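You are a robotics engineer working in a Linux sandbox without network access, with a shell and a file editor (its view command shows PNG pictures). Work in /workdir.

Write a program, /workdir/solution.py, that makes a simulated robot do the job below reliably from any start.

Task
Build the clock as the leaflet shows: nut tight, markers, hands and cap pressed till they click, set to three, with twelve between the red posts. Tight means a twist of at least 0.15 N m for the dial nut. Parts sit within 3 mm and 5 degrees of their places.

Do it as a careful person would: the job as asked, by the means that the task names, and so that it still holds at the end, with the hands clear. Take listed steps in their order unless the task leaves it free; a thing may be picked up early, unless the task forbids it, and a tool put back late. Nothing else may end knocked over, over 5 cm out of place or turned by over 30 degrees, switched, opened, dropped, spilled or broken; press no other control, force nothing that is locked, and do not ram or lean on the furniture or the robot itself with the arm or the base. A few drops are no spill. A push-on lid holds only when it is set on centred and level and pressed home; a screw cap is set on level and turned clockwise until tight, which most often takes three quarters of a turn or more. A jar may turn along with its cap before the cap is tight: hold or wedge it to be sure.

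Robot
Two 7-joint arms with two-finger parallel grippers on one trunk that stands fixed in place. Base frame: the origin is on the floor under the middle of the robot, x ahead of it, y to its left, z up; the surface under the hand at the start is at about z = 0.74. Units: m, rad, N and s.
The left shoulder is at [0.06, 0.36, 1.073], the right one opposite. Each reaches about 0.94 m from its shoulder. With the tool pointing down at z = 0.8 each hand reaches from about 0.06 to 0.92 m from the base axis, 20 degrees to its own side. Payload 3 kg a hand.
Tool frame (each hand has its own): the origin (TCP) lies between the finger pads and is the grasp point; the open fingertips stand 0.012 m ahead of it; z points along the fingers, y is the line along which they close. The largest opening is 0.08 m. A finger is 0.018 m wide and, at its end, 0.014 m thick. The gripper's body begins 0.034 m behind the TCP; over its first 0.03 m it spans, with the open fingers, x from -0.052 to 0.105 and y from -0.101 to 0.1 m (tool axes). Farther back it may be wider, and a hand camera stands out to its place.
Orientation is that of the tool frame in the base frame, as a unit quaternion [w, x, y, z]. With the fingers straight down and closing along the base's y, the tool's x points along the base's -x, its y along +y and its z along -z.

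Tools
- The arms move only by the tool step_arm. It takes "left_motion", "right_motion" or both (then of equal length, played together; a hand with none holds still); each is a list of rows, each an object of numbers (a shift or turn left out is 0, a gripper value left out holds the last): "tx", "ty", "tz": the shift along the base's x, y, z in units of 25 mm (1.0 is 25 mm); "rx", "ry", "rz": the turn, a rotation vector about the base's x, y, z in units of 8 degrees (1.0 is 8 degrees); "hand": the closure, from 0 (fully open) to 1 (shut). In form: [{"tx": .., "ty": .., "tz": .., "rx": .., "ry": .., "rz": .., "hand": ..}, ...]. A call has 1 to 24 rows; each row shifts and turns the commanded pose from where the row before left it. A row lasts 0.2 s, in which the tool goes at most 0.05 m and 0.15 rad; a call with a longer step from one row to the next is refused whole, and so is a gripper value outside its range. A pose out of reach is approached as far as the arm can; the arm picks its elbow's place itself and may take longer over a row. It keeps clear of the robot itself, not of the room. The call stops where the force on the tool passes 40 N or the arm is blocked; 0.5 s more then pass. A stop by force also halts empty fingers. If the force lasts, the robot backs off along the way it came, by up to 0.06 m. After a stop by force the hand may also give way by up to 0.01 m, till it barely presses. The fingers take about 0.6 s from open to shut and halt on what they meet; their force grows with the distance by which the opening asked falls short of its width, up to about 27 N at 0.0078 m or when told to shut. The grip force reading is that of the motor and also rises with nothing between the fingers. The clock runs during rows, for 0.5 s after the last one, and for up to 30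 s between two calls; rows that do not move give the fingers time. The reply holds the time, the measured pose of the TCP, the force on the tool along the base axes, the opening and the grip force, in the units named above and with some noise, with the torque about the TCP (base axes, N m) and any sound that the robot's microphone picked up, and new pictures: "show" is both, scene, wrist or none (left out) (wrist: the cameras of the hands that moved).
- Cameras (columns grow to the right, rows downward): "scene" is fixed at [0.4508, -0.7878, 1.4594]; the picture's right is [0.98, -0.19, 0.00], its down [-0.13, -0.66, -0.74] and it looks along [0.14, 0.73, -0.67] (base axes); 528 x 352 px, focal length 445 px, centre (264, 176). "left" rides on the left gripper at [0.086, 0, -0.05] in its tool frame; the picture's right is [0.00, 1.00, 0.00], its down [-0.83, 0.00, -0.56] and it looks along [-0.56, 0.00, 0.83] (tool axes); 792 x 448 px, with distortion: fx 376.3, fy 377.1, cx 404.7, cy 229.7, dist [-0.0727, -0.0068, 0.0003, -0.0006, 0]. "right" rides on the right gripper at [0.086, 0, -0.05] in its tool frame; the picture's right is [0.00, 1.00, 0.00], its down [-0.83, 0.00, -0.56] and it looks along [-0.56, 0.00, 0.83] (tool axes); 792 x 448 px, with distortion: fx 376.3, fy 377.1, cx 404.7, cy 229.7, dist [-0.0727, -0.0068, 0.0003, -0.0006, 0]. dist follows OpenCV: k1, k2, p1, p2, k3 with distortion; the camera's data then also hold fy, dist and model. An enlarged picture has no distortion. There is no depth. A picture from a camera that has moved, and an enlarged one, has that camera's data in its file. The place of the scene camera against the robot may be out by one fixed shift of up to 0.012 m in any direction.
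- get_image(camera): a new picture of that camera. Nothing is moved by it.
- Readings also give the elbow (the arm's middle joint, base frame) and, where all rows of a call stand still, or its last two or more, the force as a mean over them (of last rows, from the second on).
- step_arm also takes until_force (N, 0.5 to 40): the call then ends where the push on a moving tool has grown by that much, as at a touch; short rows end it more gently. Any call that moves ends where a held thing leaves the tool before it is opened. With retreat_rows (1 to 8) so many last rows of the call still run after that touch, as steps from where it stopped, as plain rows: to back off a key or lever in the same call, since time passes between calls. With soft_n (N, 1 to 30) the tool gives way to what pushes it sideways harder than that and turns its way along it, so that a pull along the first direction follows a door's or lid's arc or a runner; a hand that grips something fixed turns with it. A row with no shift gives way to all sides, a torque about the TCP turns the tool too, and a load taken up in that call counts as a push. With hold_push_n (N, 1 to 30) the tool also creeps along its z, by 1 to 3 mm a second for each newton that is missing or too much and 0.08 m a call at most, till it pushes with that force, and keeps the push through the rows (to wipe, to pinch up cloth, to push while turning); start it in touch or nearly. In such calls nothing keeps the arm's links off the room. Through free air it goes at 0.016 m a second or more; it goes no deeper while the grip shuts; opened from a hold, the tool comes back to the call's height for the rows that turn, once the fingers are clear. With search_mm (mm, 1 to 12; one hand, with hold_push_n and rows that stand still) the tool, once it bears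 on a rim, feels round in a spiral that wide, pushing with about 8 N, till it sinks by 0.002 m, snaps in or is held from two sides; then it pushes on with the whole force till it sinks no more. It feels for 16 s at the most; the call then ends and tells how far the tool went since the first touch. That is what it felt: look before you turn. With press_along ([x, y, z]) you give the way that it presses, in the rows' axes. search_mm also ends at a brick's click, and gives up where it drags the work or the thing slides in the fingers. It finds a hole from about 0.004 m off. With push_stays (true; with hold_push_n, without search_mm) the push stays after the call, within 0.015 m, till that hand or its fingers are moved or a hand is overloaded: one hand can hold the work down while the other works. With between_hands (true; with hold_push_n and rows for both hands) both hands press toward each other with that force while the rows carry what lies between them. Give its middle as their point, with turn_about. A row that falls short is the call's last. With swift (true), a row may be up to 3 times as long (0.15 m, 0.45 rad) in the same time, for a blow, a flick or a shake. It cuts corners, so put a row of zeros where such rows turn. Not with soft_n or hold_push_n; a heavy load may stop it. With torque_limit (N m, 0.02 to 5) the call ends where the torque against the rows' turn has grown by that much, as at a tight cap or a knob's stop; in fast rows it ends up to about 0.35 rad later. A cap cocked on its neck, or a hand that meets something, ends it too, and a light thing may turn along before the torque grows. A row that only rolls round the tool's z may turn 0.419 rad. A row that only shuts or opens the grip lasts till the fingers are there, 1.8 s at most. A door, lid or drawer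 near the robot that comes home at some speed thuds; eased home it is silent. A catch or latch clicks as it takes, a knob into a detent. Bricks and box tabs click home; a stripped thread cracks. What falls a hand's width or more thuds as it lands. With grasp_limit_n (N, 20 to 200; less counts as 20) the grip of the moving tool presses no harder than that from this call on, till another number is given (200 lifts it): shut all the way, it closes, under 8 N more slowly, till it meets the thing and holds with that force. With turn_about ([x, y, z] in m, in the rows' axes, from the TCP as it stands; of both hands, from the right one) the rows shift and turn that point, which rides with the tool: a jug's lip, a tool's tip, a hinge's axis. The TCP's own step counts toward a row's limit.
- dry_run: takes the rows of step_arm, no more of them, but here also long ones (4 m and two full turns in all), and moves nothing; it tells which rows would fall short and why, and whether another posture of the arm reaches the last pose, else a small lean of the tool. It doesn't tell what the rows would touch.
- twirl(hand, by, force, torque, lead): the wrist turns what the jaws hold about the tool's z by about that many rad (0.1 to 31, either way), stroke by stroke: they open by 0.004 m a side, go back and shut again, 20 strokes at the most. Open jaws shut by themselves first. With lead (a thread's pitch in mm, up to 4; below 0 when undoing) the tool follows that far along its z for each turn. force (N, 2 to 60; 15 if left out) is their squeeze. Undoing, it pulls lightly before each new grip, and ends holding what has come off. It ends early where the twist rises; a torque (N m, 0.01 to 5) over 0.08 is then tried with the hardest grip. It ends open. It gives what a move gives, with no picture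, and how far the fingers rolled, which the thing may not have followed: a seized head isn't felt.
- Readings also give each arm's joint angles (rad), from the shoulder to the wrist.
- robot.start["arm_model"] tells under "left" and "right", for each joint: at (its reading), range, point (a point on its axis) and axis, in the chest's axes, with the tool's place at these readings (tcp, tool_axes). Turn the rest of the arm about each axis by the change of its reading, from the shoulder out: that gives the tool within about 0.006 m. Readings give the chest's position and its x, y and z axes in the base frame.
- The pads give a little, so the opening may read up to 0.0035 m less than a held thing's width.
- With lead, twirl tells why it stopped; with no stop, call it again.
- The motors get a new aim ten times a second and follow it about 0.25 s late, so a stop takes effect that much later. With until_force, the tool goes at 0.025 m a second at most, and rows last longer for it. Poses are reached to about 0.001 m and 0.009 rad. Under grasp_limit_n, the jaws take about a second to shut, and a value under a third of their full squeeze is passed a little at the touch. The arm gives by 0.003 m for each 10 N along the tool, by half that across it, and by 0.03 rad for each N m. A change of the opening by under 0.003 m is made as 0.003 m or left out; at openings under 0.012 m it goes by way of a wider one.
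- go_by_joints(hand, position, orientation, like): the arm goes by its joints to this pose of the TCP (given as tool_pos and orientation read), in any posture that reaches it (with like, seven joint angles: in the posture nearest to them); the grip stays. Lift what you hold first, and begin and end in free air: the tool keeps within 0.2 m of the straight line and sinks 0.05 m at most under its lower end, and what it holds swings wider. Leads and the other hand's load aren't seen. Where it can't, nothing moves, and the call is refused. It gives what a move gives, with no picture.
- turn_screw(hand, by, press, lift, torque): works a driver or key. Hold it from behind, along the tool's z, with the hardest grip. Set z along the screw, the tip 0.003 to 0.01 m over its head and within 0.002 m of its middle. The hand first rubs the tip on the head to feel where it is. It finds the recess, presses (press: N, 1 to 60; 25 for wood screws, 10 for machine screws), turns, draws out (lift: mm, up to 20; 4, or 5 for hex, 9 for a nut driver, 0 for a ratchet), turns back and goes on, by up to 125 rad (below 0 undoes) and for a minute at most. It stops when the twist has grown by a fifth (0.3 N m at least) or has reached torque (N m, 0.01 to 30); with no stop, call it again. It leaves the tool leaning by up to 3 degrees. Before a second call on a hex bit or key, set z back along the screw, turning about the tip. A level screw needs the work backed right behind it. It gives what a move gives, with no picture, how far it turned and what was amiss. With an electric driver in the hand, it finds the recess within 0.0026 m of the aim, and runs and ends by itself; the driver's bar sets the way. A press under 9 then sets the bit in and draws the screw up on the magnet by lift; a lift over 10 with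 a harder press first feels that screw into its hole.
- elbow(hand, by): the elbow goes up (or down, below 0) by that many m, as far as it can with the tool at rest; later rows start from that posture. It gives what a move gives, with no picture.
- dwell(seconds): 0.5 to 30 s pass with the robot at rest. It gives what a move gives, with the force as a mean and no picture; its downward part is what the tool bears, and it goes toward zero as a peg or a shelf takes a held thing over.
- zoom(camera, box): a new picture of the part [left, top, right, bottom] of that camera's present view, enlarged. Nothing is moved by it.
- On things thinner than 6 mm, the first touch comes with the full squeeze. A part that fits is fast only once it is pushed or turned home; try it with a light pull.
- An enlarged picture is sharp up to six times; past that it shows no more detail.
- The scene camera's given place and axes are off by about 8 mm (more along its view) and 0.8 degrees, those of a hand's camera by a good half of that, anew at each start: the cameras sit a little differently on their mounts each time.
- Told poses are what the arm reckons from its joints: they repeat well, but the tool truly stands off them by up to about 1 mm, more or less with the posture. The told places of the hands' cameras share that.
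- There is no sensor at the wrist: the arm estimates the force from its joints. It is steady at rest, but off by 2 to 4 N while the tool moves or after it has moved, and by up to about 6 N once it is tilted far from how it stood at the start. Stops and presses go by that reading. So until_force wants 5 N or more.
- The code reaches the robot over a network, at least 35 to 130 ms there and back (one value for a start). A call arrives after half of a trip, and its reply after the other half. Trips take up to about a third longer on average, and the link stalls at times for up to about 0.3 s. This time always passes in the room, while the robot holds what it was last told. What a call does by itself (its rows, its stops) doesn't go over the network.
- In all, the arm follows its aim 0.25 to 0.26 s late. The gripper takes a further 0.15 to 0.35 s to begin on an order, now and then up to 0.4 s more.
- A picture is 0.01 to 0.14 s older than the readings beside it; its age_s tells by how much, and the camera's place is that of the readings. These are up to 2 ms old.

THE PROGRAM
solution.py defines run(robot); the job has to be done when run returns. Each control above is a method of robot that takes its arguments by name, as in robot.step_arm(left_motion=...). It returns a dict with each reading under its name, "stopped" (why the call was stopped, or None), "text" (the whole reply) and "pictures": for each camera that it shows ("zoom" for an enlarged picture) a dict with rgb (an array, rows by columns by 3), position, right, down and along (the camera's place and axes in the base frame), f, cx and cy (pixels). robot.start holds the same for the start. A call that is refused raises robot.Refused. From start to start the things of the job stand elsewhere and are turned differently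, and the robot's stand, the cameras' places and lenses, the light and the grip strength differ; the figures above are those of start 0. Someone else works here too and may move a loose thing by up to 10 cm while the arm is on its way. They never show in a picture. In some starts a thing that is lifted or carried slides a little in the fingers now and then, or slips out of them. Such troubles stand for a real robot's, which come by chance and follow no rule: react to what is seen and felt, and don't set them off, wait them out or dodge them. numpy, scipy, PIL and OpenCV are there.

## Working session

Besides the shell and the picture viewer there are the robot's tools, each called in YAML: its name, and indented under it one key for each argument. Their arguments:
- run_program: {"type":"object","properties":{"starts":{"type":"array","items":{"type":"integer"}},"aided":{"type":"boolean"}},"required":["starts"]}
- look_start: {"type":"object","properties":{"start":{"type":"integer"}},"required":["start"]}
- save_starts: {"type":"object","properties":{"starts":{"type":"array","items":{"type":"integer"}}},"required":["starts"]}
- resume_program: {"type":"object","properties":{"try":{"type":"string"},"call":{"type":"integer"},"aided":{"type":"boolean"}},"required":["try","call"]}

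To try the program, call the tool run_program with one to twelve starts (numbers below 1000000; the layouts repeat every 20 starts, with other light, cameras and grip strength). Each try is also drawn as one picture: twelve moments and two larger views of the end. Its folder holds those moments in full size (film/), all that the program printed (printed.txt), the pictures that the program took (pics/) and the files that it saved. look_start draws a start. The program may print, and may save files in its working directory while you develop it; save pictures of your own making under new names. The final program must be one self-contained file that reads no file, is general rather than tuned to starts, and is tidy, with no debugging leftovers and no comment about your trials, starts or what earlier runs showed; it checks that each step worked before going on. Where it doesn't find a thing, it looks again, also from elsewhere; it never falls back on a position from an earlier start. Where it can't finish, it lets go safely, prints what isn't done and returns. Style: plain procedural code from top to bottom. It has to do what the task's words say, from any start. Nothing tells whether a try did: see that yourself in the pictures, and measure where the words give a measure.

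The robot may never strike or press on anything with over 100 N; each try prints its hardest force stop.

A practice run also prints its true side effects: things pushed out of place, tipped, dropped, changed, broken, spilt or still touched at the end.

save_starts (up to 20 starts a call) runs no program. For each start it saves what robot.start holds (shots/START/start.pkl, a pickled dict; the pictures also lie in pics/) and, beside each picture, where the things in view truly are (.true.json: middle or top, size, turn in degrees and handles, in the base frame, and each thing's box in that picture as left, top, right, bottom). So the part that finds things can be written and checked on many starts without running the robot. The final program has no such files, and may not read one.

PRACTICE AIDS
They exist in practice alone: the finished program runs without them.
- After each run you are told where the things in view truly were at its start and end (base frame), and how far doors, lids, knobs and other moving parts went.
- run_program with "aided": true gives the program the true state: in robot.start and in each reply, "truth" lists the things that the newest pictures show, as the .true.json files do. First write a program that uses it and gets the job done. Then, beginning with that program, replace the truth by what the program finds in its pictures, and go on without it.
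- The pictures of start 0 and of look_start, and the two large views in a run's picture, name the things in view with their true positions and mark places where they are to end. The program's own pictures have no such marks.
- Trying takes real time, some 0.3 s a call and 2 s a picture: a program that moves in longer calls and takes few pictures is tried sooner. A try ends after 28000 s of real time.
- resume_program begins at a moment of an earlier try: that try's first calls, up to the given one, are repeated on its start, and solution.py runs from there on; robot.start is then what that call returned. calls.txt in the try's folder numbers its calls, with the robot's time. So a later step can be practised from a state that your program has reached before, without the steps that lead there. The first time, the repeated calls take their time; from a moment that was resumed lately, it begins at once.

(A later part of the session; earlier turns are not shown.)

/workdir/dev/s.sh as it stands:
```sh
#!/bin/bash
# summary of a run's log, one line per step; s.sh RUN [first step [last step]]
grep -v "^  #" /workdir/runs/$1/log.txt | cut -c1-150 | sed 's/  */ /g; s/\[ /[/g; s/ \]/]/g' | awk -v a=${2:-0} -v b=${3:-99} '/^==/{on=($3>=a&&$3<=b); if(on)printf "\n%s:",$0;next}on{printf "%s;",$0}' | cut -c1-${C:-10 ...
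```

```bash
cd /workdir; cat dev/p5_movement.py dev/p7_panel.py dev/p9_run.py dev/hook.py
```

```text
# ---------------------------------------------------------------- the movement

def cradle_guesses(hand):
    if W.cradle is not None:
        yield W.cradle
    for view in look_around(hand):
        rough = find_cradle(view)
        if rough is not None:
            yield rough


def measure_cradle(hand):
    """Takes a close look at the cradle, and looks around for it if it is not where it was. What it bears moves with it."""
    for rough in cradle_guesses(hand):
        travel(hand, viewpoint(hand, rough[:3, 3] + 30 * MM * UP, 0.27, 0.0, 15 * DEG))
        view = close_view(hand, place(rough, [(x, y, SEAT) for x in (-0.1, 0.1) for y in (-0.1, 0.1)]), 20 * MM)
        start = upright(np.r_[rough[:2, 3], W.table], bearing(rough[:, 0]))
        pose = search([view], cradle_outline, turned(start, np.arange(-4, 5) * DEG), 8 * MM, MM)[0]
        pose, seen = fit([view], cradle_outline, pose, doubts(2 * MM, 0.3 * MM, 2 * DEG), 1.5 * MM)
        print("   cradle", pose[:3, 3] * 1000, round(bearing(pose[:, 0]) / DEG, 1), round(seen, 2))
        if seen > 0.5:
            W.cradle = pose
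            W.movement = pose @ frame(POCKET_FLOOR * UP)
            W.panel = pose @ frame((SEAT + PANEL_THICKNESS) * UP)
            return
    raise Trouble("the cradle was not found")


def measure_movement(hand, rough):
    """The movement's pose from two sides, or None."""
    views = []
    for yaw in (-45, 45):
        travel(hand, viewpoint(hand, rough[:3, 3] + 20 * MM * UP, 0.2, yaw * DEG, 5 * DEG))
        views.append(close_view(hand, rough[:3, 3] + 20 * MM * UP, 60 * MM))
    pose, seen = fit_movement(views, rough)
    print("   movement", pose[:3, 3] * 1000, turn_vector(pose[:3, :3]) / DEG, round(seen, 2))
    return pose if seen > 0.65 else None


def lean_of(pose):
    return np.arccos(np.clip(pose[2, 2], -1, 1))


def take_movement(hand, pose):
    """Grips the movement by its bush; the jaws close along its lean, which sets it upright."""
    lean, yaw = lean_of(pose), bearing(pose[:, 0])
    yaws = bearing(pose[:, 2]) + np.array([-90, 90]) * DEG if lean > 4 * DEG else np.arange(0, 360, 15) * DEG
    change = bearing(W.cradle[:, 0]) - yaw
    options = [(max(abs(first), abs(second)), first) for first in yaw_choices(hand, pose[:3, 3], yaws)
               for second in yaw_choices(hand, W.cradle[:3, 3], [first + change])]
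    if not options:
        raise Trouble("the wrist cannot turn the movement to the notch")
    tips = CASE_HEIGHT + 6 * MM + 18 * MM * np.tan(lean)
    goal = pose_at(place(pose, [0, 0, tips + 4 * MM]) + (FINGERTIP - 4 * MM) * UP, min(options)[1])
    set_jaws(hand, 26 * MM)
    travel(hand, raised(goal, 45 * MM))
    view = close_view(hand, pose[:3, 3] + 20 * MM * UP, 50 * MM)
    seen = fit([view], movement_outline, pose, doubts(2 * MM), 2 * MM)[1]
    if seen < 0.55 or touch_down(hand, goal[2], step=3 * MM) or not grip(hand, 2 * SHAFT[0][0]):
        raise Trouble("the movement could not be gripped")
    held = inverse(tool_now(hand)) @ upright(goal[:3] - (tips + FINGERTIP) * UP, yaw)
    W.held = SimpleNamespace(hand=hand, name="movement", width=2 * SHAFT[0][0], pose=held, home=goal)
    move(hand, raised(goal, 30 * MM), 0.05)
    rise(hand)


def measure_held_movement():
    """Measures again how the movement sits in the jaws."""
    hand, held = W.held.hand, W.held.pose
    view = close_view(hand, place(tool_now(hand) @ held, [0, 0, 20 * MM]), 50 * MM)
    poses = turned(view.tool @ held, np.arange(-12, 13, 3) * DEG)
    pose = search([view], movement_outline, poses, 8 * MM, MM, view.tool[:3, [0, 2]].T)[0]
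    pose, seen = fit([view], movement_outline, pose, doubts(2 * MM, 3 * MM, 5 * DEG, 4 * DEG), 2 * MM)
    change = inverse(view.tool @ held) @ pose
    print("   held movement", change[:3, 3] * 1000, turn_vector(change[:3, :3]) / DEG, round(seen, 2))
    if not holds(hand, W.held.width):
        raise Trouble("the movement slipped out of the fingers")
    if seen > 0.5:
        W.held.pose = inverse(view.tool) @ pose


def tool_for(goal):
    """The tool pose that brings the held thing to this pose."""
    hand = W.held.hand
    pose = tool_pose(goal @ inverse(W.held.pose), 0.0)
    choices = yaw_choices(hand, pose[:3], [pose[3]])
    pose[3] = min(choices, key=lambda yaw: abs(yaw - W.aim[hand][3])) if choices else pose[3]
    return pose


def locate_movement(hand):
    for view in look_around(hand):
        for rough in find_movements(view):
            pose = measure_movement(hand, rough)
            if pose is not None:
                return pose
    raise Trouble("the movement was not found")


def in_pocket(pose):
    off = inverse(W.movement) @ pose
    return np.linalg.norm(off[:3, 3]) < 2.5 * MM and np.linalg.norm(turn_vector(off[:3, :3])) < 4 * DEG


def lower_movement():
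    """Lays the held movement into the cradle's pocket, with its hanger in the notch on the red side."""
    hand = W.held.hand
    measure_held_movement()
    travel(hand, raised(tool_for(W.movement), 40 * MM))
    view = close_view(hand, place(W.cradle, [(x, y, SEAT) for x in (-0.1, 0.1) for y in (-0.1, 0.1)]), 20 * MM)
    corners = [(x, y, z) for x in (-32 * MM, 50 * MM) for y in (-32 * MM, 32 * MM) for z in (0, CASE_HEIGHT)]
    hide(view, place(view.tool @ W.held.pose, corners))
    pose, seen = fit([view], cradle_outline, W.cradle, doubts(MM), 1.5 * MM)
    print("   cradle again", (pose - W.cradle)[:3, 3] * 1000, round(seen, 2))
    measure_held_movement()
    goal = tool_for(W.movement)
    move(hand, raised(goal, 9 * MM), 0.1)
    touch_down(hand, goal[2] - 4 * MM)
    print("   movement down", (pose_now(hand) - goal)[:3] * 1000)
    let_go()


def seat_movement():
    hand = "right"
    if W.cradle is None:
        measure_cradle(hand)
    pose = locate_movement(hand) if W.held is None else None
    for _ in range(3):
        if W.held is None:
            if in_pocket(pose):
                W.movement = pose
                return
            take_movement(hand, pose)
        lower_movement()
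        pose = measure_movement(hand, W.movement)
        if pose is None:
            raise Trouble("the movement is not in the cradle")
    raise Trouble("the movement does not sit in its pocket")


# ---------------------------------------------------------------- the panel
# It is too wide for one pair of jaws and too low to be pinched by its faces, so it is carried between the
# shut left fingers and the two open right fingers, which lean so that their tips reach under its edges.

def square(pose):
    """The same square thing with its x axis toward the side that faces most nearly forward."""
    yaw = bearing(pose[:, 0])
    return pose @ upright((0, 0, 0), wrap(yaw, np.pi / 2) - yaw)


def measure_panel(hand, rough):
    travel(hand, viewpoint(hand, rough[:3, 3], 0.24, 0.0, 15 * DEG))
    view = close_view(hand, place(rough, hole_places()), 35 * MM)
    pose = search([view], panel_outline, turned(rough, np.arange(-8, 9) * DEG), 16 * MM, MM)[0]
    pose = fit([view], panel_outline, pose, doubts(4 * MM, 8 * MM, 3 * DEG, 4 * DEG), 4 * MM)[0]
    pose, seen = fit([view], panel_outline, pose, doubts(2 * MM, MM, 2 * DEG, 0.5 * DEG))
    print("   panel", pose[:3, 3] * 1000, turn_vector(pose[:3, :3]) / DEG, round(seen, 2))
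    return pose if seen > 0.6 else None


def locate_panel():
    for view in look_around("right"):
        rough = find_panel(view, W.table + PANEL_ON_BLOCK)
        panel = None if rough is None else measure_panel("right", rough)
        if panel is not None:
            return square(panel)
    raise Trouble("the panel was not found")


def panel_grips(panel):
    """For each hand, the tool pose at which its fingers just touch the panel's lower edge."""
    grips = {}
    for hand, x in (("left", -38 * MM), ("right", -12 * MM)):
        edge = place(panel, [x, SIDE[hand] * PANEL_HALF, -PANEL_THICKNESS])
        if hand == "left":
            pose = pose_at(edge, azimuth(hand, edge) - 170 * DEG, 22 * DEG)
            touch = [8.5 * MM, 12 * MM, 9 * MM]
        else:
            pose = pose_at(edge, bearing(panel[:, 0]) + 90 * DEG, -10 * DEG)
            touch = [-9 * MM, 0, 7 * MM]
        pose[:3] -= tool_frame(pose)[:3, :3] @ touch
        grips[hand] = pose
    return grips


def shifted(pose, shift):
    return pose + np.r_[shift, 0, 0, 0]


def drag_panel(panel, shift):
    """Slides the panel on what bears it with the two right fingertips. Returns its new pose."""
    hand = "right"
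    start = pose_at(panel[:3, 3] + FINGERTIP * UP)
    set_jaws(hand, 24 * MM)
    travel(hand, raised(start, 8 * MM))
    touch_down(hand, start[2] - 6 * MM, 8)
    play(lines({hand: shifted(W.aim[hand], shift)}, 0.02))
    lift(hand, 30 * MM)
    moved = measure_panel(hand, frame(shift) @ panel)
    return locate_panel() if moved is None else square(moved)


def panel_in_hands(guess):
    """The pose of the panel between the hands, as the left camera sees it."""
    view = close_view("left", place(guess, hole_places()), 20 * MM)
    pose = search([view], panel_outline, turned(guess, np.arange(-4, 5) * DEG), 8 * MM, 0.5 * MM)[0]
    pose, seen = fit([view], panel_outline, pose, doubts(2 * MM, 3 * MM, 2 * DEG, 1.5 * DEG), 1.5 * MM)
    print("   carried", pose[:3, 3] * 1000, (pose - guess)[:3, 3] * 1000, turn_vector(pose[:3, :3]) / DEG, round(seen, 2))
    if seen < 0.4:
        raise Trouble("the panel is not between the hands")
    return pose


def carry(panel, goal, speed):
    """Moves both hands as one, so that the panel goes from one pose to another. Returns where it then is."""
    change = np.r_[goal[:3, 3] - panel[:3, 3], turn_vector(goal[:3, :3] @ panel[:3, :3].T)]
    steps = int(np.ceil(max(1, (np.linalg.norm(change[:3]) + 0.15 * np.linalg.norm(change[3:])) / (0.2 * speed))))
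    moves = [frame(panel[:3, 3] + share * change[:3], turn(share * change[3:]) @ panel[:3, :3]) @ inverse(panel)
             for share in np.arange(1, steps + 1) / steps]
    stopped = play({hand: [tool_pose(step @ tool_frame(W.aim[hand]), W.aim[hand][3]) for step in moves] for hand in HANDS})
    if stopped:
        raise Trouble(f"carrying the panel was stopped: {stopped}")
    return panel_in_hands(goal)


def across():
    """The level direction from the left hand to the right one."""
    return unit(np.r_[(W.aim["right"] - W.aim["left"])[:2], 0])


def close_hands(by, speed):
    play(lines({hand: shifted(W.aim[hand], SIDE[hand] * by * across()) for hand in HANDS}, speed))


def clasp_panel(panel):
    """Brings a hand to either side of the panel and presses them together."""
    grips, gap = panel_grips(panel), 7 * MM
    print("   spare", [(round(spare_reach(h, grips[h]), 3), round(spare_roll(h, grips[h]) / DEG)) for h in HANDS])
    inward = unit(np.r_[(grips["right"] - grips["left"])[:2], 0])
    wide = {hand: shifted(grips[hand], -SIDE[hand] * gap * inward) for hand in HANDS}
    set_jaws("left", 0)
    set_jaws("right", FULL_OPENING)
    travel("right", raised(wide["right"], 0.1))
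    cross("left", shifted(wide["left"], [-0.08, 0.12, 0.1]))
    move("left", raised(wide["left"], 0.1))
    move_hands({hand: raised(wide[hand], 20 * MM) for hand in HANDS}, 0.1)
    if apart(panel_in_hands(panel)[:3, 3], panel[:3, 3]) > 5 * MM or any(touch_down(hand, wide[hand][2], 8, 2 * MM) for hand in HANDS):
        raise Trouble("the hands do not come down beside the panel")
    rest()
    free = {hand: reading(hand, "contact_force") for hand in HANDS}
    close_hands(gap, 0.02)
    for _ in range(16):
        rest()
        squeeze = [-SIDE[hand] * (reading(hand, "contact_force") - free[hand]) @ inward for hand in HANDS]
        if np.mean(squeeze) > 15:
            print("   squeeze", np.array(squeeze), _)
            return
        close_hands(0.8 * MM, 0.02)
    raise Trouble("the hands do not close on the panel")


def carry_panel(panel):
    """Lifts the clasped panel over the shaft and lowers it down the bush, trying a little to each side if it bears on it."""
    def over(height, aside=np.zeros(3)):
        return upright(shaft_point(height + PANEL_THICKNESS) + aside, bearing(square(W.cradle)[:, 0]))

    panel, bush = panel_in_hands(panel), SHAFT[0][1]
    high = over(SHAFT[-1][1] + 15 * MM)
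    panel = carry(panel, frame((high[2, 3] - panel[2, 3]) * UP) @ panel, 0.03)
    panel = carry(panel, high, 0.06)
    panel = carry(panel, over(SHAFT[-1][1] + 3 * MM), 0.015)
    for aside in [np.zeros(3), *(0.8 * MM * heading(np.arange(6) * np.pi / 3))]:
        panel = carry(panel, over(bush + 2 * MM, aside), 0.015)
        panel = carry(panel, over(bush - 3 * MM, aside), 0.015)
        if panel[2, 3] < over(bush - 1.5 * MM)[2, 3]:
            panel = carry(panel, over(27 * MM), 0.015)
            carry(panel, over(22 * MM), 0.015)
            return


def seat_panel():
    views = []
    for yaw in (-45, 45):
        travel("left", viewpoint("left", shaft_point(40 * MM), 0.17, yaw * DEG, 0.0))
        views.append(close_view("left", shaft_point(40 * MM), 30 * MM))
    measure_shaft(views, 27 * MM)
    panel = locate_panel()
    if apart(panel[:3, 3], W.movement[:3, 3]) > 12 * MM:
        short = 30 * MM - spare_reach("left", panel_grips(panel)["left"])
        if short > 5 * MM and W.attempt == 0:
            panel = drag_panel(panel, panel[:3, :3] @ np.array([-1, 1, 0]) * min(0.75 * short, 40 * MM))
        try:
            W.two = True
            clasp_panel(panel)
            carry_panel(panel)
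        finally:
            close_hands(-10 * MM, 0.01)
            W.aim = {hand: pose_now(hand) for hand in HANDS}
            move_hands({hand: raised(W.aim[hand], max(0.0, W.table + 0.17 - W.aim[hand][2])) for hand in HANDS}, 0.1)
            W.two = False
        W.views.clear()
        panel = measure_panel("right", W.panel)
    for _ in range(4):
        if panel is None:
            break
        if abs(panel[2, 3] - W.panel[2, 3]) < 1.5 * MM and lean_of(panel) < 1.2 * DEG and apart(panel[:3, 3], W.cradle[:3, 3]) < 3 * MM:
            return
        panel = drag_panel(panel, np.r_[(W.cradle - panel)[:2, 3], 0])
    raise Trouble("the panel does not lie in the cradle")


# ---------------------------------------------------------------- the job

def regroup():
    """After a trouble: the hands up, keeping what they still hold, and a fresh look at where the clock stands."""
    rest()
    if W.held is not None and not holds(W.held.hand, W.held.width):
        W.held = None
    W.views.clear()
    for hand in HANDS:
        W.aim[hand] = pose_now(hand)
        if W.aim[hand][2] < W.table + CARRY - 3 * MM and (W.held is None or W.held.hand != hand):
            set_jaws(hand, min(opening(hand) + 6 * MM, FULL_OPENING))
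        rise(hand)
    if W.cradle is not None:
        measure_cradle(W.held.hand if W.held else "left")


def persist(name, step):
    """Tries a step until it has worked. Returns whether it has."""
    W.clicks = 0
    for W.attempt in range(5):
        try:
            if W.attempt:
                regroup()
            step()
            return True
        except (Trouble, W.robot.Refused) as trouble:
            print(f"TROUBLE {name}: {trouble}")
    return False


STEPS = [("calibrating the left camera", partial(calibrate, "left")),
         ("calibrating the right camera", partial(calibrate, "right")),
         ("movement", seat_movement),
         ("rubber washer", partial(fit_washer, "rubber washer")),
         ("panel", seat_panel),
         ("brass washer", partial(fit_washer, "brass washer")),
         ("dial nut", tighten_nut),
         *[(f"large marker {count + 1}", partial(set_marker, "large marker")) for count in range(4)],
         *[(f"small marker {count + 1}", partial(set_marker, "small marker")) for count in range(8)],
         ("hour hand", partial(fit_hand, "hour hand", "right", 3)),
         ("minute hand", partial(fit_hand, "minute hand", "left", 0)),
         ("cap", fit_cap)]


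# ================= DEV HOOK =================
import pickle as _pk, os as _os, time as _time, traceback as _tb, builtins as _bi, re as _re
_log = open('log.txt', 'w')
np.set_printoptions(suppress=True, precision=2, linewidth=200)
def print(*a):
    _bi.print(*a, file=_log, flush=True)
    if str(a[0]).startswith('TROUBLE'): _bi.print(str(a[0])[8:110])
class _Rob:
    def __init__(s, r): s.r = r; s.n = 0; s.ey = 0; s.h = 'left'; s.start = r.start; s.Refused = r.Refused
    def __getattr__(s, name):
        f = getattr(s.r, name)
        def g(**k):
            s.n += 1
            rep = f(**k)
            if name != 'zoom':
                h = k.get('hand') or ('left' if 'left_motion' in k else 'right' if 'right_motion' in k else getattr(s, 'h', 'left')); s.h = h
                opts = {a: b for a, b in k.items() if not a.endswith('_motion')}
                s.ey = max(s.ey, rep['left_elbow'][1]); opts = {a: b for a, b in opts.items() if a not in ('hand', 'position', 'orientation', 'like')}
                if name == 'go_by_joints': opts = np.array(rep[h + '_joint angles'])
                rows = k.get(h + '_motion', [])
                extra = ' '.join(l for l in rep['text'].split('\n') if not _re.match(r'(left_|right_|time|chest|\w+ joints allow)', l))
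                hs = HANDS if 'left_motion' in k and 'right_motion' in k or name == 'dwell' and getattr(W, 'two', 0) else [h]
                if name != 'dwell' or VERBOSE: print(f"  #{s.n} t{rep['time']:.0f} {name} {len(rows)}{rows[0] if len(rows)==1 and 'hand' in rows[0] else ''} {opts if len(opts) else ''}", *[f"{h[0]} {np.array(rep[h+'_tool_pos'])*1000} F{np.round(rep[h+'_contact_force'],0)} w{rep[h+'_grip_width']*1000:.1f}" for h in hs], extra[:400])
            return rep
        return g
_fit, _cv, _wv, _pics = fit, close_view, wide_view, []
def _flush():
    while _pics:
        n, v = _pics.pop(0)
        im = np.clip(np.exp(v.shade) - 16, 0, 255).astype('u1')[..., ::-1].copy()
        im[v.clear == 0] = im[v.clear == 0] * 0.75 + 20
        for k, (o, p, seen) in enumerate(list(v.marks.values())[-14:]):
            for q in traced(v, o, p)[1]:
                if np.abs(q).max() < 5000: cv2.circle(im, (int(q[0] * 16), int(q[1] * 16)), 20, (255, 255, 0) if seen > .6 else (0, 0, 255), -1, cv2.LINE_AA, 4)
            if k < 4: cv2.putText(im, f'{seen:.2f}', (5, 60 + 25 * k), 0, .8, (0, 255, 255), 2)
        cv2.putText(im, f'#{n}', (5, 28), 0, 1, (0, 255, 0), 2)
        cv2.imwrite(f'v{n:04d}.jpg', im)
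        if KEEP:
            u = SimpleNamespace(**vars(v)); u.rgb = cv2.imencode('.png', np.clip(np.exp(v.shade) - 15.5, 0, 255).astype('u1'))[1]; u.clear = cv2.imencode('.png', v.clear)[1]
            u.fields = {}; u.marks = {k: m[1:] for k, m in v.marks.items()}; del u.shade; _pk.dump(u, open(f'v{n:04d}.pkl', 'wb'))
def fit(views, outline, pose, doubt, reach=MM):
    p, seen = _fit(views, outline, pose, doubt, reach)
    for v in views:
        if hasattr(v, 'marks'): v.marks[(getattr(getattr(outline, 'func', outline), '__name__', '').replace('case', 'movement'), *np.round(p[:2, 3] * 40))] = (outline, p, seen)
    return p, seen
def _keep(v):
    if len(_pics) > 6: keep = _pics[-5:]; del _pics[-5:]; _flush(); _pics.extend(keep)
    v.marks = {}; _pics.append((W.robot.n, v)); return v
def close_view(*a, **k): return _keep(_cv(*a, **k))
def wide_view(*a, **k): return _keep(_wv(*a, **k))
def _save(i):
    d = {k: v for k, v in vars(W).items() if k != 'robot'}
    d['views'] = [SimpleNamespace(**{**vars(v), 'fields': {}, 'marks': {}, 'shade': v.shade.astype('f2')}) for v in W.views[-6:]]
    _pk.dump((W.robot.n, d), open(f'ck{i}.pkl', 'wb'))
def run(robot):
    rob = _Rob(robot); first = 0; t0 = _time.time()
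    if RESUME:
        first = RESUME[1]; rob.n, d = _pk.load(open(f'/workdir/runs/{RESUME[0]}/ck{first}.pkl', 'rb')); vars(W).update(d); W.robot = rob
        for v in W.views: v.shade = v.shade.astype('f4')
    else:
        begin(rob)
    try:
        for i, (name, step) in list(enumerate(STEPS))[first:LAST]:
            if not W.settled: rest()
            _save(i); print(f'== step {i} {name} call {rob.n} real {_time.time()-t0:.0f} elbow y {rob.ey:.2f}'); rob.ey = 0
            if not persist(name, step): _bi.print('GAVE UP', name); break
        rest(); _save(i + 1); print(f'== step {i+1} end call {rob.n}')
    except Exception:
        print(_tb.format_exc()[-900:]); _bi.print('FAILED')
    _flush()
```

```bash
cd /workdir; C=1500 dev/s.sh 024_start3 0 4; echo; awk '/== step 4/{on=1} on' runs/024_start3/log.txt | head -60 | cut -c1-220
```

```text
== step 0 calibrating the left camera call 1 real 0 elbow y 0.36:
== step 1 calibrating the right camera call 26 real 19 elbow y 0.36:
== step 2 movement call 53 real 38 elbow y 0.38: cradle [636.04 -61.32 740.55] 94.7 0.93; movement [575.35 -304.28 749.08] [0.39 0.69 -176.44] 0.82; held movement [-0.78 0.2 -0.02] [1.1 -0.47 -0.95] 0.84; cradle again [-0.21 -0.44 0.] 0.95; held movement [-0.27 -0.35 -0.18] [-1.02 0.58 0.57] 0.84; movement down [0.23 0.03 -1.09]; movement [636.2 -60.9 774.36] [0.02 -0.22 94.7] 0.84;
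== step 3 rubber washer call 100 real 73 elbow y 0.36: part rubber washer [711.99 260.11 761.4] 0.99 [True, True]; grip [-0.16 0. 8.2] 0 108; held [-0.22 -0.27 8.21] was [-0.16 0. 8.2] [0. 0. 0.] 0.76; held [-0.23 -0.2 8.21] was [-0.19 -0.27 8.21] [-0. -0. 0.] 0.81; shaft [636.17 -61.51 774.41] [-0.03 -0.61 0.05] 0.88; down [0.01 -0.24 16.78]; searched [-9.29 1.06 -1.12]; sits rubber washer [0.03 0.46 -0.71] 0.0 0.14 True; sits rubber washer [-0.98 -0.56 -0.7] 0.0 0.14 True; sits rubber washer [-0.81 0.95 -0.96] 0.0 0.13 True; top press [1.06 -0.84 -0.81]; sits rubber washer [-0.03 0.37 -1.24] 0.0 0.26 True; sits rubber washer [-1.01 -0.54 -0.59] 0.0 0.09 True; sits rubber washer [-0.93 1.03 -1.2] 0.0 0.15 True; top press [0.36 -0.34 -0.81]; sits rubber washer [-0.04 0.01 -0.49] 0.0 0.26 True; sits rubber washer [-1.27 -0.69 -1.] 0.0 0.15 True; sits rubber washer [-0.76 0.86 -1.31] 0.0 0.25 True; top press [0.36 0.06 -0.71];TROUBLE rubber washer: the rubber washer does not lie flat in its place; cradle [633.66 -61.05 740.99] 94.3 0.85; sits rubber washer [-0.55 -0.64 -0.86] 0.0 0.86 True; sits rubber washer [-0.51 -0.55 -0.88] 0.0 0.83 True;
== step 4 panel call 204 real 160 elbow y 0.36: shaft [634.58 -61.49 775.57] [0.92 -0.44 0.08] 0.81; panel [738.73 -350.3 795.95] [0.24 -0.04 -4.39] 1.0; panel [714.21 -322.12 798.03] [-1.72 1.24 -2.81] 0.17; panel [738.42 -349.11 796.1] [0.07 -0.02 -3.92] 1.0; spare [(np.float64(-0.013), 38), (np.float64(0.134), 115)];TROUBLE panel: the left hand fell short of its goal; cradle [633.63 -60.77 741.05] 94.3 0.88; shaft [634.44 -61.61 775.51] [0.82 -0.84 -0.04] 0.79; panel [738.3 -349.07 796.18] [0.1 0.02 -3.9] 0.99; spare [(np.float64(-0.013), 38), (np.float64(0.134), 115)];TROUBLE panel: the left hand fell short of its goal; cradle [633.89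 -60.92 741.2] 94.3 0.89; shaft [634.6 -61.75 775.64] [0.71 -0.83 -0.07] 0.79; panel [738.22 -349.33 796.16] [0.1 0. -3.89] 1.0; spare [(np.float64(-0.013), 38), (np.float64(0.134), 115)];TROUBLE panel: the left hand fell short of its goal; cradle [633.71 -60.94 741.02] 94.3 0.91; shaft [634.49 -61.55 775.56] [0.78 -0.61 0.04] 0.79; panel [738.16 -349. 796.14] [0.11 0.01 -3.91] 1.0; spare [(np.float64(-0.013), 38), (np.float64(0.134), 115)];TROUBLE panel: the left hand fell short of its goal; cradle [633.9 -60.94 741.02] 94.3 0.92; shaft [634.45 -61.69 775.48] [0.55 -0.75 -0.04] 0.79; panel [738.25 -349.37 796.17] [0.1 0. -3.92] 1.0; spare [(np.float64(-0.013), 38), (np.float64(0.134), 115)];TROUBLE panel: the left hand fell short of its goal;


== step 4 panel call 204 real 160 elbow y 0.36
  #205 t272 step_arm 1  l [633.3 -60.7 880.6] F[ 1.  0. -1.] w18.9 
  #206 t273 step_arm 6  l [625.7 -55.1 902.8] F[ 1.  1. -0.] w18.9 
  #209 t276 step_arm 1  l [626.9 -68.6 902.5] F[1. 0. 1.] w18.9 
  #210 t278 go_by_joints 0 [ 0.67  0.68 -0.02  1.51  0.02  0.95  1.42] l [626.8 -68.9 901.9] F[ 1. -0.  0.] w18.9 
   shaft [634.58 -61.49 775.57] [ 0.92 -0.44  0.08] 0.81
  #213 t283 step_arm 14  l [ 499.5  350.7 1198.8] F[ 1. -1.  0.] w18.9 
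  #214 t286 go_by_joints 0 [ 0.01 -0.38  0.01  2.14  0.01  1.38  0.02] l [ 499.8  350.2 1199.6] F[-0. -1.  0.] w18.9 
  #215 t288 step_arm 6  r [ 509.4 -300.9 1080.5] F[ 0.  1. -2.] w15.8 
  #221 t292 step_arm 3  r [ 550.6 -299.7 1000.1] F[-0.  0.  1.] w15.8 
  #227 t296 step_arm 5  r [ 731.3 -346.4  941. ] F[ 0. -0.  0.] w15.8 
   panel [ 738.73 -350.3   795.95] [ 0.24 -0.04 -4.39] 1.0
  #230 t299 step_arm 1{'hand': 0.7}  r [ 731.3 -346.9  941.8] F[ 0.  0. -1.] w23.7 
  #231 t300 step_arm 2  r [ 739.2 -350.1  880.5] F[1. 1. 0.] w23.7 
  #232 t301 step_arm 2  r [ 739.4 -350.6  816.9] F[-0.  2. -2.] w23.7 
  #233 t304 step_arm 15 {'until_force': 8} r [ 738.7 -349.6  807.7] F[-1.  1.  1.] w23.7 stopped in row 13 (right hand): the force on the tool changed by as much as was asked; the commanded pose now lies on the row's lin
  #234 t307 step_arm 12  r [ 708.7 -314.4  807.8] F[ 0. -0. -1.] w23.7 
  #235 t308 step_arm 2  r [ 708.6 -314.3  837.4] F[ 0.  1. -1.] w23.7 
  #236 t309 step_arm 2  r [ 708.3 -314.1  880.7] F[ 0.  1. -1.] w23.7 
  #237 t310 step_arm 2  r [ 701.5 -313.1  941.8] F[ 0.  0. -2.] w23.7 
   panel [ 714.21 -322.12  798.03] [-1.72  1.24 -2.81] 0.17
  #240 t313 step_arm 2  r [ 731.5 -347.3  942.5] F[ 0.  2. -2.] w23.7 
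   panel [ 738.42 -349.11  796.1 ] [ 0.07 -0.02 -3.92] 1.0
   spare [(np.float64(-0.013), 38), (np.float64(0.134), 115)]
  #243 t316 step_arm 1{'hand': 1.0}  l [ 499.8  350.1 1199.6] F[ 1. -1.  0.] w0.0 
  #244 t317 step_arm 1{'hand': 0.0}  r [ 731.6 -347.   942.5] F[ 1.  1. -1.] w79.8 
  #245 t319 step_arm 4  r [ 720.6 -453.7  896.5] F[-0.  0. -1.] w79.8 
  #246 t323 go_by_joints 0 [-0.28  0.57  0.12  1.72  0.14  0.87 -1.77] r [ 719.9 -454.8  894.9] F[ 0.  3. -0.] w79.8 
  #247 t327 step_arm 15  l [ 622.1 -113.6  895.9] F[ 0. -0. -1.] w0.0 
  #248 t332 go_by_joints 0 [ 0.69  0.64  0.01  1.75 -0.12  0.37 -2.93] l [ 623.1 -113.8  895. ] F[ 1. -1. -2.] w0.0 
  #249 t333 step_arm 4  l [ 703.2 -232.8  895.7] F[ 1. -1. -0.] w0.0 
  #250 t335 step_arm 5  l [ 701.1 -231.8  831.1] F[ 2. -1. -0.] w0.0 r [ 720.5 -454.7  815.6] F[-1.  3.  1.] w79.8 left hand out of reach, approached as far as the arm can: row 5 (row 5: the arm is stretched; short by 0.
  #251 t337 step_arm 6  l [ 700.7 -222.1  831.7] F[ 2. -1. -1.] w0.0 r [ 720.8 -465.   815.6] F[ 1.  2. -0.] w79.8 
  #252 t339 step_arm 5  l [ 700.6 -221.6  910.4] F[ 0.  0. -2.] w0.0 r [ 720.8 -464.9  910.2] F[-0.  1. -1.] w79.8 
TROUBLE panel: the left hand fell short of its goal
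  #254 t342 step_arm 10  r [ 359.4 -440.6 1048.8] F[ 2.  0. -2.] w79.8 
  #255 t345 go_by_joints 0 [-0.26 -0.76 -0.01  2.8  -0.    1.1  -0.26] r [ 360.  -440.  1050.4] F[-1.  1.  0.] w79.8 
  #256 t347 step_arm 6  l [614.  -61.8 951.8] F[ 1. -2. -0.] w0.0 
  #257 t353 go_by_joints 0 [0.57 0.72 0.06 1.28 0.11 1.35 0.58] l [614.  -61.7 951.9] F[ 1. -1.  1.] w0.0 
   cradle [633.63 -60.77 741.05] 94.3 0.88
  #260 t357 step_arm 8  l [625.7 -54.4 902.8] F[ 0. -2.  0.] w0.0 
  #263 t359 step_arm 1  l [627.3 -67.6 902.3] F[ 0. -1. -0.] w0.0 
  #264 t362 go_by_joints 0 [ 0.66  0.68 -0.01  1.52  0.01  0.94  1.43] l [626.6 -67.7 901.9] F[ 1. -1. -0.] w0.0 
   shaft [634.44 -61.61 775.51] [ 0.82 -0.84 -0.04] 0.79
  #267 t367 step_arm 14  l [ 500.   350.3 1199.4] F[ 2. -2. -1.] w0.0 
  #268 t371 go_by_joints 0 [ 0.03 -0.38 -0.01  2.14  0.    1.39  0.03] l [ 499.6  350.  1200. ] F[-0. -1.  0.] w0.0 
  #269 t373 step_arm 6  r [ 509.8 -299.9 1079.2] F[-2. -1. -1.] w79.8 
  #275 t377 step_arm 7  r [ 730.6 -346.   943.9] F[-1. -1.  1.] w79.8 
   panel [ 738.3  -349.07  796.18] [ 0.1   0.02 -3.9 ] 0.99
   spare [(np.float64(-0.013), 38), (np.float64(0.134), 115)]
  #278 t379 step_arm 1{'hand': 1.0}  l [ 499.9  350.1 1199.9] F[ 1.  0. -1.] w0.0 
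  #279 t380 step_arm 1{'hand': 0.0}  r [ 730.9 -345.7  943.2] F[-0. -0.  0.] w79.8 
  #280 t381 step_arm 4  r [ 720.  -454.4  895.4] F[1. 0. 0.] w79.8 
  #281 t384 go_by_joints 0 [-0.29  0.57  0.13  1.72  0.14  0.87 -1.77] r [ 720.3 -454.6  895.4] F[-1.  0. -0.] w79.8 
  #282 t388 step_arm 15  l [ 622.7 -114.   896.3] F[ 1. -0. -1.] w0.0 
  #283 t393 go_by_joints 0 [ 0.7   0.64 -0.01  1.75 -0.11  0.37 -2.93] l [ 623.4 -113.4  895.4] F[ 2. -1.  0.] w0.0 
  #284 t395 step_arm 4  l [ 703.1 -232.7  895.1] F[ 1. -2. -1.] w0.0 
  #285 t396 step_arm 4  l [ 701.5 -232.6  835.5] F[ 1. -1. -0.] w0.0 r [ 720.4 -455.3  815.2] F[1. 2. 0.] w79.8 left hand out of reach, approached as far as the arm can: row 4 (row 4: the arm is stretched; short by 0.02 
  #286 t398 step_arm 5  l [ 700.4 -222.8  835.7] F[ 1. -1. -0.] w0.0 r [ 721.1 -465.   815.7] F[-1.  3.  1.] w79.8 
  #287 t400 step_arm 5  l [ 700.4 -222.9  910.1] F[ 0. -1. -1.] w0.0 r [ 721.  -465.3  910.1] F[-1.  2. -1.] w79.8 
```

```bash
cd /workdir; awk '/== step 3/{on=1} /== step 4/{on=0} on' runs/024_start3/log.txt | head -40 | cut -c1-520; ls runs/024_start3 | head -80 | tr '\n' ' '
```

```text
== step 3 rubber washer call 100 real 73 elbow y 0.36
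  #101 t133 step_arm 1{'hand': 0.5499999999999999}  l [ 499.8  349.7 1200.3] F[-0. -0.  0.] w35.7 
  #102 t136 step_arm 13  r [ 359.3 -439.9 1049.3] F[ 0.  1. -1.] w15.8 
  #103 t139 step_arm 10  l [712.1 260.3 881.5] F[ 2. -0. -1.] w35.7 
  #106 t141 step_arm 3  l [711.8 259.9 795.9] F[ 0. -1.  0.] w35.7 
   part rubber washer [711.99 260.11 761.4 ] 0.99 [True, True]
  #109 t144 step_arm 1  l [711.4 260.1 777.8] F[-0. -1.  0.] w35.7 
  #110 t145 step_arm 5 {'until_force': 6.0} l [711.8 260.2 769.6] F[-0. -0.  0.] w35.7 
  #111 t146 step_arm 1{'hand': 0.7124999999999999}  l [711.8 260.2 769.6] F[-0. -0.  0.] w24.4 
   grip [-0.16  0.    8.2 ] 0 108
  #112 t148 step_arm 3  l [711.5 260.2 779.4] F[ 1. -1. -0.] w24.4 
  #113 t149 step_arm 3  l [710.9 259.8 881.1] F[ 1. -1.  2.] w24.4 
  #114 t151 step_arm 9  l [636.4 -60.  880.2] F[ 0. -1.  0.] w24.4 
  #115 t152 step_arm 1  l [636.5 -60.5 857.3] F[ 1. -0.  1.] w24.4 
   held [-0.22 -0.27  8.21] was [-0.16  0.    8.2 ] [0. 0. 0.] 0.76
  #118 t156 step_arm 7  l [637.  -60.8 856.9] F[ 1. -0.  0.] w24.4 
   held [-0.23 -0.2   8.21] was [-0.19 -0.27  8.21] [-0. -0.  0.] 0.81
   shaft [636.17 -61.51 774.41] [-0.03 -0.61  0.05] 0.88
  #121 t158 step_arm 1  l [636.7 -61.8 849.2] F[3. 0. 1.] w24.4 
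  #122 t163 step_arm 24 {'until_force': 6.0} l [635.9 -61.6 819.9] F[ 2. -0.  2.] w25.4 stopped in row 22 (left hand): the force on the tool changed by as much as was asked; the commanded pose now lies on the row's line, as far along as the tool got
   down [ 0.01 -0.24 16.78]
  #123 t177 step_arm 8 {'hold_push_n': 8, 'search_mm': 3} l [626.6 -60.3 802. ] F[ 8. -3.  7.] w23.7 the left tool went since the first touch: [-0.0098, 0.0015, -0.0008]
   searched [-9.29  1.06 -1.12]
  #124 t178 step_arm 1{'hand': 0.575}  l [626.6 -59.9 802.1] F[2. 0. 1.] w33.8 
  #125 t179 step_arm 2  l [623.8 -59.2 825.2] F[ 1. -1.  0.] w33.8 
  #126 t180 step_arm 1  l [635.4 -61.5 843.6] F[ 1. -0. -0.] w33.8 
   sits rubber washer [ 0.03  0.46 -0.71] 0.0 0.14 True
  #129 t182 step_arm 1  l [635.9 -61.1 881.4] F[ 1. -1. -0.] w33.8 
  #130 t183 step_arm 1  l [635.7 -62.2 880.8] F[ 1. -2. -0.] w33.8 
  #131 t185 go_by_joints 0 [ 0.64  0.72 -0.01  1.5   0.01  0.92 -0.42] l [636.1 -62.2 881.1] F[ 1. -0.  0.] w33.8 
  #132 t186 step_arm 1  l [636.3 -61.5 842.9] F[ 2.  0. -0.] w33.8 
   sits rubber washer [-0.98 -0.56 -0.7 ] 0.0 0.14 True
  #135 t188 step_arm 1  l [635.9 -61.3 880. ] F[ 0. -2. -1.] w33.8 
  #136 t189 step_arm 1  l [636.2 -61.6 882. ] F[ 1. -2. -0.] w33.8 
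  #137 t192 go_by_joints 0 [ 0.64  0.72 -0.    1.5   0.    0.92  1.33] l [635.6 -62.3 881.1] F[ 0. -0.  1.] w33.8 
  #138 t193 step_arm 1  l [635.9 -61.7 843.4] F[0. 1. 0.] w33.8 
   sits rubber washer [-0.81  0.95 -0.96] 0.0 0.13 True
  #141 t196 step_arm 1{'hand': 0.835}  l [635.8 -61.7 843.4] F[-0.  1.  0.] w12.8 
  #142 t197 step_arm 1  l [635.5 -61.3 880.8] F[1. 0. 0.] w12.8 
  #143 t198 step_arm 6  l [636.3 -61.8 880.6] F[ 1. -0. -2.] w12.8 
calls.txt ck0.pkl ck1.pkl ck2.pkl ck3.pkl ck4.pkl ck5.pkl film film.png log.txt pics printed.txt solution.py v0008.jpg v0008.pkl v0011.jpg v0011.pkl v0015.jpg v0015.pkl v0018.jpg v0018.pkl v0022.jpg v0022.pkl v0026.jpg v0026.pkl v0034.jpg v0034.pkl v0038.jpg v0038.pkl v0042.jpg v0042.pkl v0045.jpg v0045.pkl v0049.jpg v0049.pkl v0053.jpg v0053.pkl v0060.jpg v0060.pkl v0063.jpg v0063.pkl v0067.jpg v0067.pkl v0073.jpg v0073.pkl v0077.jpg v0077.pkl v0083.jpg v0083.pkl v0088.jpg v0088.pkl v0089.jpg v0089.pkl v0096.jpg v0096.pkl v0100.jpg v0100.pkl v0105.jpg v0105.pkl v0108.jpg v0108.pkl v0117.jpg v0117.pkl v0120.jpg v0120.pkl v0128.jpg v0128.pkl v0134.jpg v0134.pkl v0140.jpg v0140.pkl v0150.jpg v0150.pkl v0156.jpg v0156.pkl v0162.jpg v0162.pkl v0172.jpg v0172.pkl v0178.jpg 
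```

```bash
cd /workdir; C=1100 dev/s.sh 024_start0 2 22
```

```text
== step 2 movement call 54 real 35 elbow y 0.40: cradle [661.11 -116.85 739.63] 8.5 0.96; movement [490.47 -300.28 747.67] [-0.06 -0.34 115.76] 0.87; held movement [-0.08 -0.21 0.54] [0.06 0.1 -0.05] 0.78; cradle again [-0.07 0.97 0.] 0.94; held movement [0.05 -0.25 0.23] [-1.05 -0.55 0.13] 0.87; movement down [0.18 0.47 -0.48]; movement [661.01 -117.02 773.34] [-0.38 0.02 8.15] 0.9;
== step 3 rubber washer call 100 real 68 elbow y 0.36: part rubber washer [664.45 208.37 760.77] 0.99 [True, True]; grip [-0.32 0. 7.23] 0 113; held [-0.95 0.13 7.22] was [-0.32 0. 7.23] [-0. -0. 0.] 0.78; held [-0.91 0.13 7.22] was [-0.64 0.13 7.22] [-0. 0. -0.] 0.82; shaft [660.07 -116.14 773.4] [-0.94 0.88 0.06] 0.89; down [0.33 -0.12 1.59]; sits rubber washer [-0.23 -0.65 0.67] 0.0 0.85 True;
== step 4 panel call 128 real 89 elbow y 0.36: shaft [660.39 -116.47 773.23] [0.32 -0.33 -0.17] 0.78; panel [685.89 -372.59 794.68] [-0.26 -0.01 -2.75] 1.0; panel [685.44 -372.61 794.87] [-0.29 -0.01 -2.77] 0.99; spare [(np.float64(0.008), 38), (np.float64(0.178), 111)]; carried [685.11 -371. 796.28] [-0.33 1.6 1.41] [-0.13 -0.16 -2.14] 0.88; squeeze [15.19 16.46] 9; carried [686.9 -373.4 796.82] [1.47 -0.79 1.95] [-0.82 -0.22 -3.37] 0.72; carried [686.25 -372.89 852.47] [-0.65 0.51 -1.76] [-1.36 -0.22 -3.18] 0.72; carried [659.42 -115.05 854.09] [-0.96 0.89 -0.14] [0.67 0.19 8.48] 0.71; carried [661.29 -116.26 843.06] [0.92 -0.24 0.83] [-0.01 0.12 8.6] 0.72; carried [660.23 -115.77 817.33] [-0.15 0.4 -0.7] [0.05 0.2 8.55] 0.7; carried [660.18 -116.28 813.32] [-0.2 -0.07 0.29] [-0.16 -0.29 8.57] 0.71; carried [660.04 -116.17 806.14] [-0.35 0.09 -0.09] [-0.1 -0.53 8.51] 0.71; carried [659.97 -115.51 802.45] [-0.41 0.78 1.22] [0.02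 -0.76 8.99] 0.51; panel [660.19 -117.44 799.87] [-0.27 -0.02 8.44] 0.99;
== step 5 brass washer call 215 real 160 elbow y 0.40: part brass washer [667.52 154.66 758.74] 0.91 [True, True]; grip [-0.2 0. 8.76] 0 59; held [-0.51 -0.11 8.74] was [-0.2 0. 8.76] [-0. 0. 0.] 0.83; held [-0.46 -0.08 8.72] was [-0.36 -0.11 8.74] [0. -0. 0.] 0.81; shaft [660.26 -116.22 773.17] [-0.13 0.25 -0.06] 0.85; down [0.77 0.04 2.72]; sits brass washer [0.07 0.01 1.91] 0.0 0.71 True; top press [0.14 -0.15 2.13]; sits brass washer [0.1 -0.38 1.84] 0.0 0.74 True; top press [0.54 -0.25 1.83]; sits brass washer [0.34 -0.74 2.3] 0.0 0.67 True; top press [0.14 -0.55 1.93];TROUBLE brass washer: the brass washer does not lie flat in its place; cradle [660.1 -115.67 740.11] 9.1 0.64; sits brass washer [0.24 -1.24 0.9] 0.0 0.75 True; sits brass washer [0.33 -1.28 0.79] 0.0 0.72 True;
== step 6 dial nut call 292 real 222 elbow y 0.36: part dial nut [669.75 100. 759.24] 0.9 [True, True]; grip [-0.05 0. 4.86] -45 9; held [0.12 -0.07 4.88] was [-0.05 0. 4.86] [0. -0. 0.] 0.81; held [0.14 -0.07 4.89] was [0.03 -0.07 4.88] [-0. -0. -0.] 0.83; shaft [660.71 -116.19 774.57] [0.62 -0.52 -0.04] 0.87; down [-0.22 0.23 6.94]; twist -6.4 stopped in row 3 (left hand): the torque grew by the amount asked; the commanded pose is now the measured one; sits dial nut [-0.1 0.3 -0.34] 0.0 0.53 True; sits dial nut [-0.47 -0.08 -0.19] 0.0 0.54 True; sits dial nut [-0.73 0.48 0.38] 0.0 0.65 True;
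== step 7 large marker 1 call 353 real 376 elbow y 0.33: part large marker [517.99 62.38 767.15] 0.96 [True, True]; grip [-0.12 0. 4.75] -30 16; dial [1.22 -0.11 -0.3] 0.99; held [-0.54 0.13 4.73] was [-0.12 0. 4.75] [-0. -0. -0.] 0.7; hole 9 [0.22 0.05 0.04] 0.83; down [0.7 -0.15 0.63]; pushed 1;
== step 8 large marker 2 call 383 real 397 elbow y 0.40: part large marker [515.39 108.49 767.28] 0.99 [True, True]; grip [-0.18 0. 4.22] 0 35; dial [-0.61 0.7 0.31] 0.94; held [-0.62 0.16 4.23] was [-0.18 0. 4.22] [0. -0. -0.] 0.67; hole 0 [-0.6 -0.08 0.06] 0.92; down [0.42 0.49 0.42]; pushed 1;
== step 9 large marker 3 call 409 real 418 elbow y 0.36: part large marker [509.53 200.53 768.51] 0.92 [True, True]; grip [-0.21 0. 4.89] 0 127; dial [-0.73 -0.58 0.68] 0.95; held [-0.47 0.13 4.9] was [-0.21 0. 4.89] [0. 0. -0.] 0.53; hole 6 [-0.09 0.01 0.03] 0.83; down [0.38 0.63 0.98]; pushed 1;
== step 10 large marker 4 call 436 real 438 elbow y 0.36: part large marker [512.04 154.51 768.74] 0.82 [True, True]; grip [0.25 0. 4.67] 0 81; dial [0.13 0.22 -0.02] 0.99; held [0.36 0.15 4.67] was [0.25 0. 4.67] [0. -0. -0.] 0.53; hole 3 [0. 0.04 0.04] 0.83; down [0.38 -0.27 1.12]; pushed 1;
== step 11 small marker 1 call 462 real 458 elbow y 0.31: part small marker [561.95 64.42 767.21] 1.0 [True, True]; grip [-0.16 0. 4.99] -45 7; dial [1.32 -0.07 -0.87] 0.89; held [-0.74 -0.01 4.98] was [-0.16 0. 4.99] [-0. -0. 0.] 0.43; hole 10 [-0.32 0.26 0.02] 0.58;TROUBLE small marker 1: the hole is not to be seen; cradle [660.71 -116.97 739.64] 8.5 0.65; dial [0.81 1.38 0.03] 0.86; held [-0.73 -0.02 4.97] was [-0.45 -0.01 4.98] [-0. 0. -0.] 0.53; hole 10 [-0.01 0.45 0.02] 0.62; down [0.45 0.13 0.55]; pushed 1;
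== step 12 small marker 2 call 503 real 487 elbow y 0.37: part small marker [559.67 110.73 766.65] 0.99 [True, True]; grip [0.23 0. 4.56] 0 32; dial [-0.02 0.46 0.15] 0.94; held [-0.65 -0.08 4.54] was [0.23 0. 4.56] [0. 0. 0.] 0.43; hole 11 [-0.06 0.02 0.01] 0.54;TROUBLE small marker 2: the hole is not to be seen; cradle [661.05 -117.11 739.59] 8.5 0.64; dial [0.36 1.65 0.4] 0.93; held [-0.63 -0.09 4.53] was [-0.21 -0.08 4.54] [-0. 0. -0.] 0.47; hole 11 [-0. 0.3 0.02] 0.71; down [0.28 -0.2 -0.03]; pushed 1;
== step 13 small marker 3 call 547 real 524 elbow y 0.37: part small marker [606.04 66.77 766.96] 0.98 [True, True]; grip [0.02 0. 4.54] -60 4; dial [0.19 -0.74 0.04] 0.97; held [-0.06 0.14 4.54] was [0.02 0. 4.54] [0. 0. -0.] 0.53; hole 8 [-0.26 -0.09 0.03] 0.71; down [0.71 0.19 0.32]; pushed 1;
== step 14 small marker 4 call 581 real 556 elbow y 0.37: part small marker [557.24 156.98 767.16] 0.97 [True, True]; grip [-0.56 0. 4.83] 0 78; dial [-1.35 0.73 -0.03] 0.94; held [-0.85 -0. 4.83] was [-0.56 0. 4.83] [0. -0. 0.] 0.47; hole 1 [0.23 0.31 0.01] 0.62; down [0.05 -0.03 0.66]; pushed 1;
== step 15 small marker 5 call 607 real 578 elbow y 0.37: part small marker [600.19 159.48 768.17] 0.97 [True, True]; grip [0.12 0. 4.33] 0 74; dial [0.41 0.02 0.68] 1.0; held [-0.31 -0.16 4.34] was [0.12 0. 4.33] [0. 0. -0.] 0.63; hole 7 [-0.01 0.07 0.02] 0.71; down [0.59 -0.34 0.96]; pushed 1;
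== step 16 small marker 6 call 634 real 599 elbow y 0.37: part small marker [602.73 113.62 767.91] 0.98 [True, True]; grip [0.37 0. 4.79] 0 28; dial [0.31 -0.23 -0.06] 0.96; held [-0.22 -0.14 4.77] was [0.37 0. 4.79] [0. -0. -0.] 0.63; hole 2 [0.17 -0.19 0.01] 0.67; down [0.65 -0.38 0.5]; pushed 1;
== step 17 small marker 7 call 660 real 623 elbow y 0.29: part small marker [553.84 203.17 768.15] 0.96 [True, True]; grip [0.24 0. 5.55] 0 124; dial [-0.01 -0.48 0.24] 0.95; held [-0.5 -0.14 5.54] was [0.24 0. 5.55] [0. -0. -0.] 0.63; hole 5 [-0.09 -0.13 0.01] 0.67; down [0.5 -0.33 3.09]; searched [-1.7 -0.53 0.09]; pushed 1;
== step 18 small marker 8 call 693 real 655 elbow y 0.32: part small marker [597.84 205.39 768.18] 0.99 [True, True]; grip [0.45 0. 5.32] 0 120; dial [-1.69 0.59 0.03] 0.96; held [-0.04 -0.16 5.33] was [0.45 0. 5.32] [-0. 0. -0.] 0.63; hole 4 [-0.32 -0.05 0.02] 0.71; down [0.58 -0.27 0.66]; pushed 1;
== step 19 hour hand call 719 real 675 elbow y 0.32: part hour hand [531.59 -377.78 758.04] 0.85 [True, True]; grip [-0.57 0. 5.86] 17 30; held [-0.1 0.33 5.88] was [-0.57 0. 5.86] [0. -0. 0.25] 0.84; held [-0.1 0.33 5.89] was [-0.33 0.33 5.88] [0. -0. 0.02] 0.8; shaft [659.17 -115.96 774.04] [-0.09 -0.41 -0.05] 0.9; down [0.37 -0.28 1.26]; pushed 1; sits hour hand [0.21 0.22 -0.09] -0.1 0.74 True;
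== step 20 minute hand call 750 real 706 elbow y 0.38: part minute hand [736.73 173.89 758.6] 0.85 [True, True]; grip [-0.03 0. 6.1] -87 114; held [-0.37 -0.12 6.11] was [-0.03 0. 6.1] [-0. 0. -0.56] 0.7; held [-0.36 -0.13 6.12] was [-0.2 -0.12 6.11] [-0. 0. 0.25] 0.73; shaft [659.47 -115.66 774.01] [0.3 0.3 -0.03] 0.98; down [0.11 0.17 11.37]; searched [-2.49 1.17 1.47]; pushed 1; sits minute hand [-0.08 0.49 -1.72] -2.0 0.66 True;
== step 21 cap call 782 real 742 elbow y 0.37: part cap [672.6 54.89 757.89] 0.99 [True, True]; grip [-0.01 0. 4.51] -90 5; held [-0.54 -0.12 4.51] was [-0.01 0. 4.51] [0. -0. 0.] 0.53; held [-0.53 -0.14 4.51] was [-0.27 -0.12 4.51] [0. -0. 0.] 0.5; shaft [657.76 -115.2 773.99] [-1.71 0.46 -0.02] 0.7; down [0.15 -0.53 0.9]; pushed 1;
== step 22 end call 810:
```

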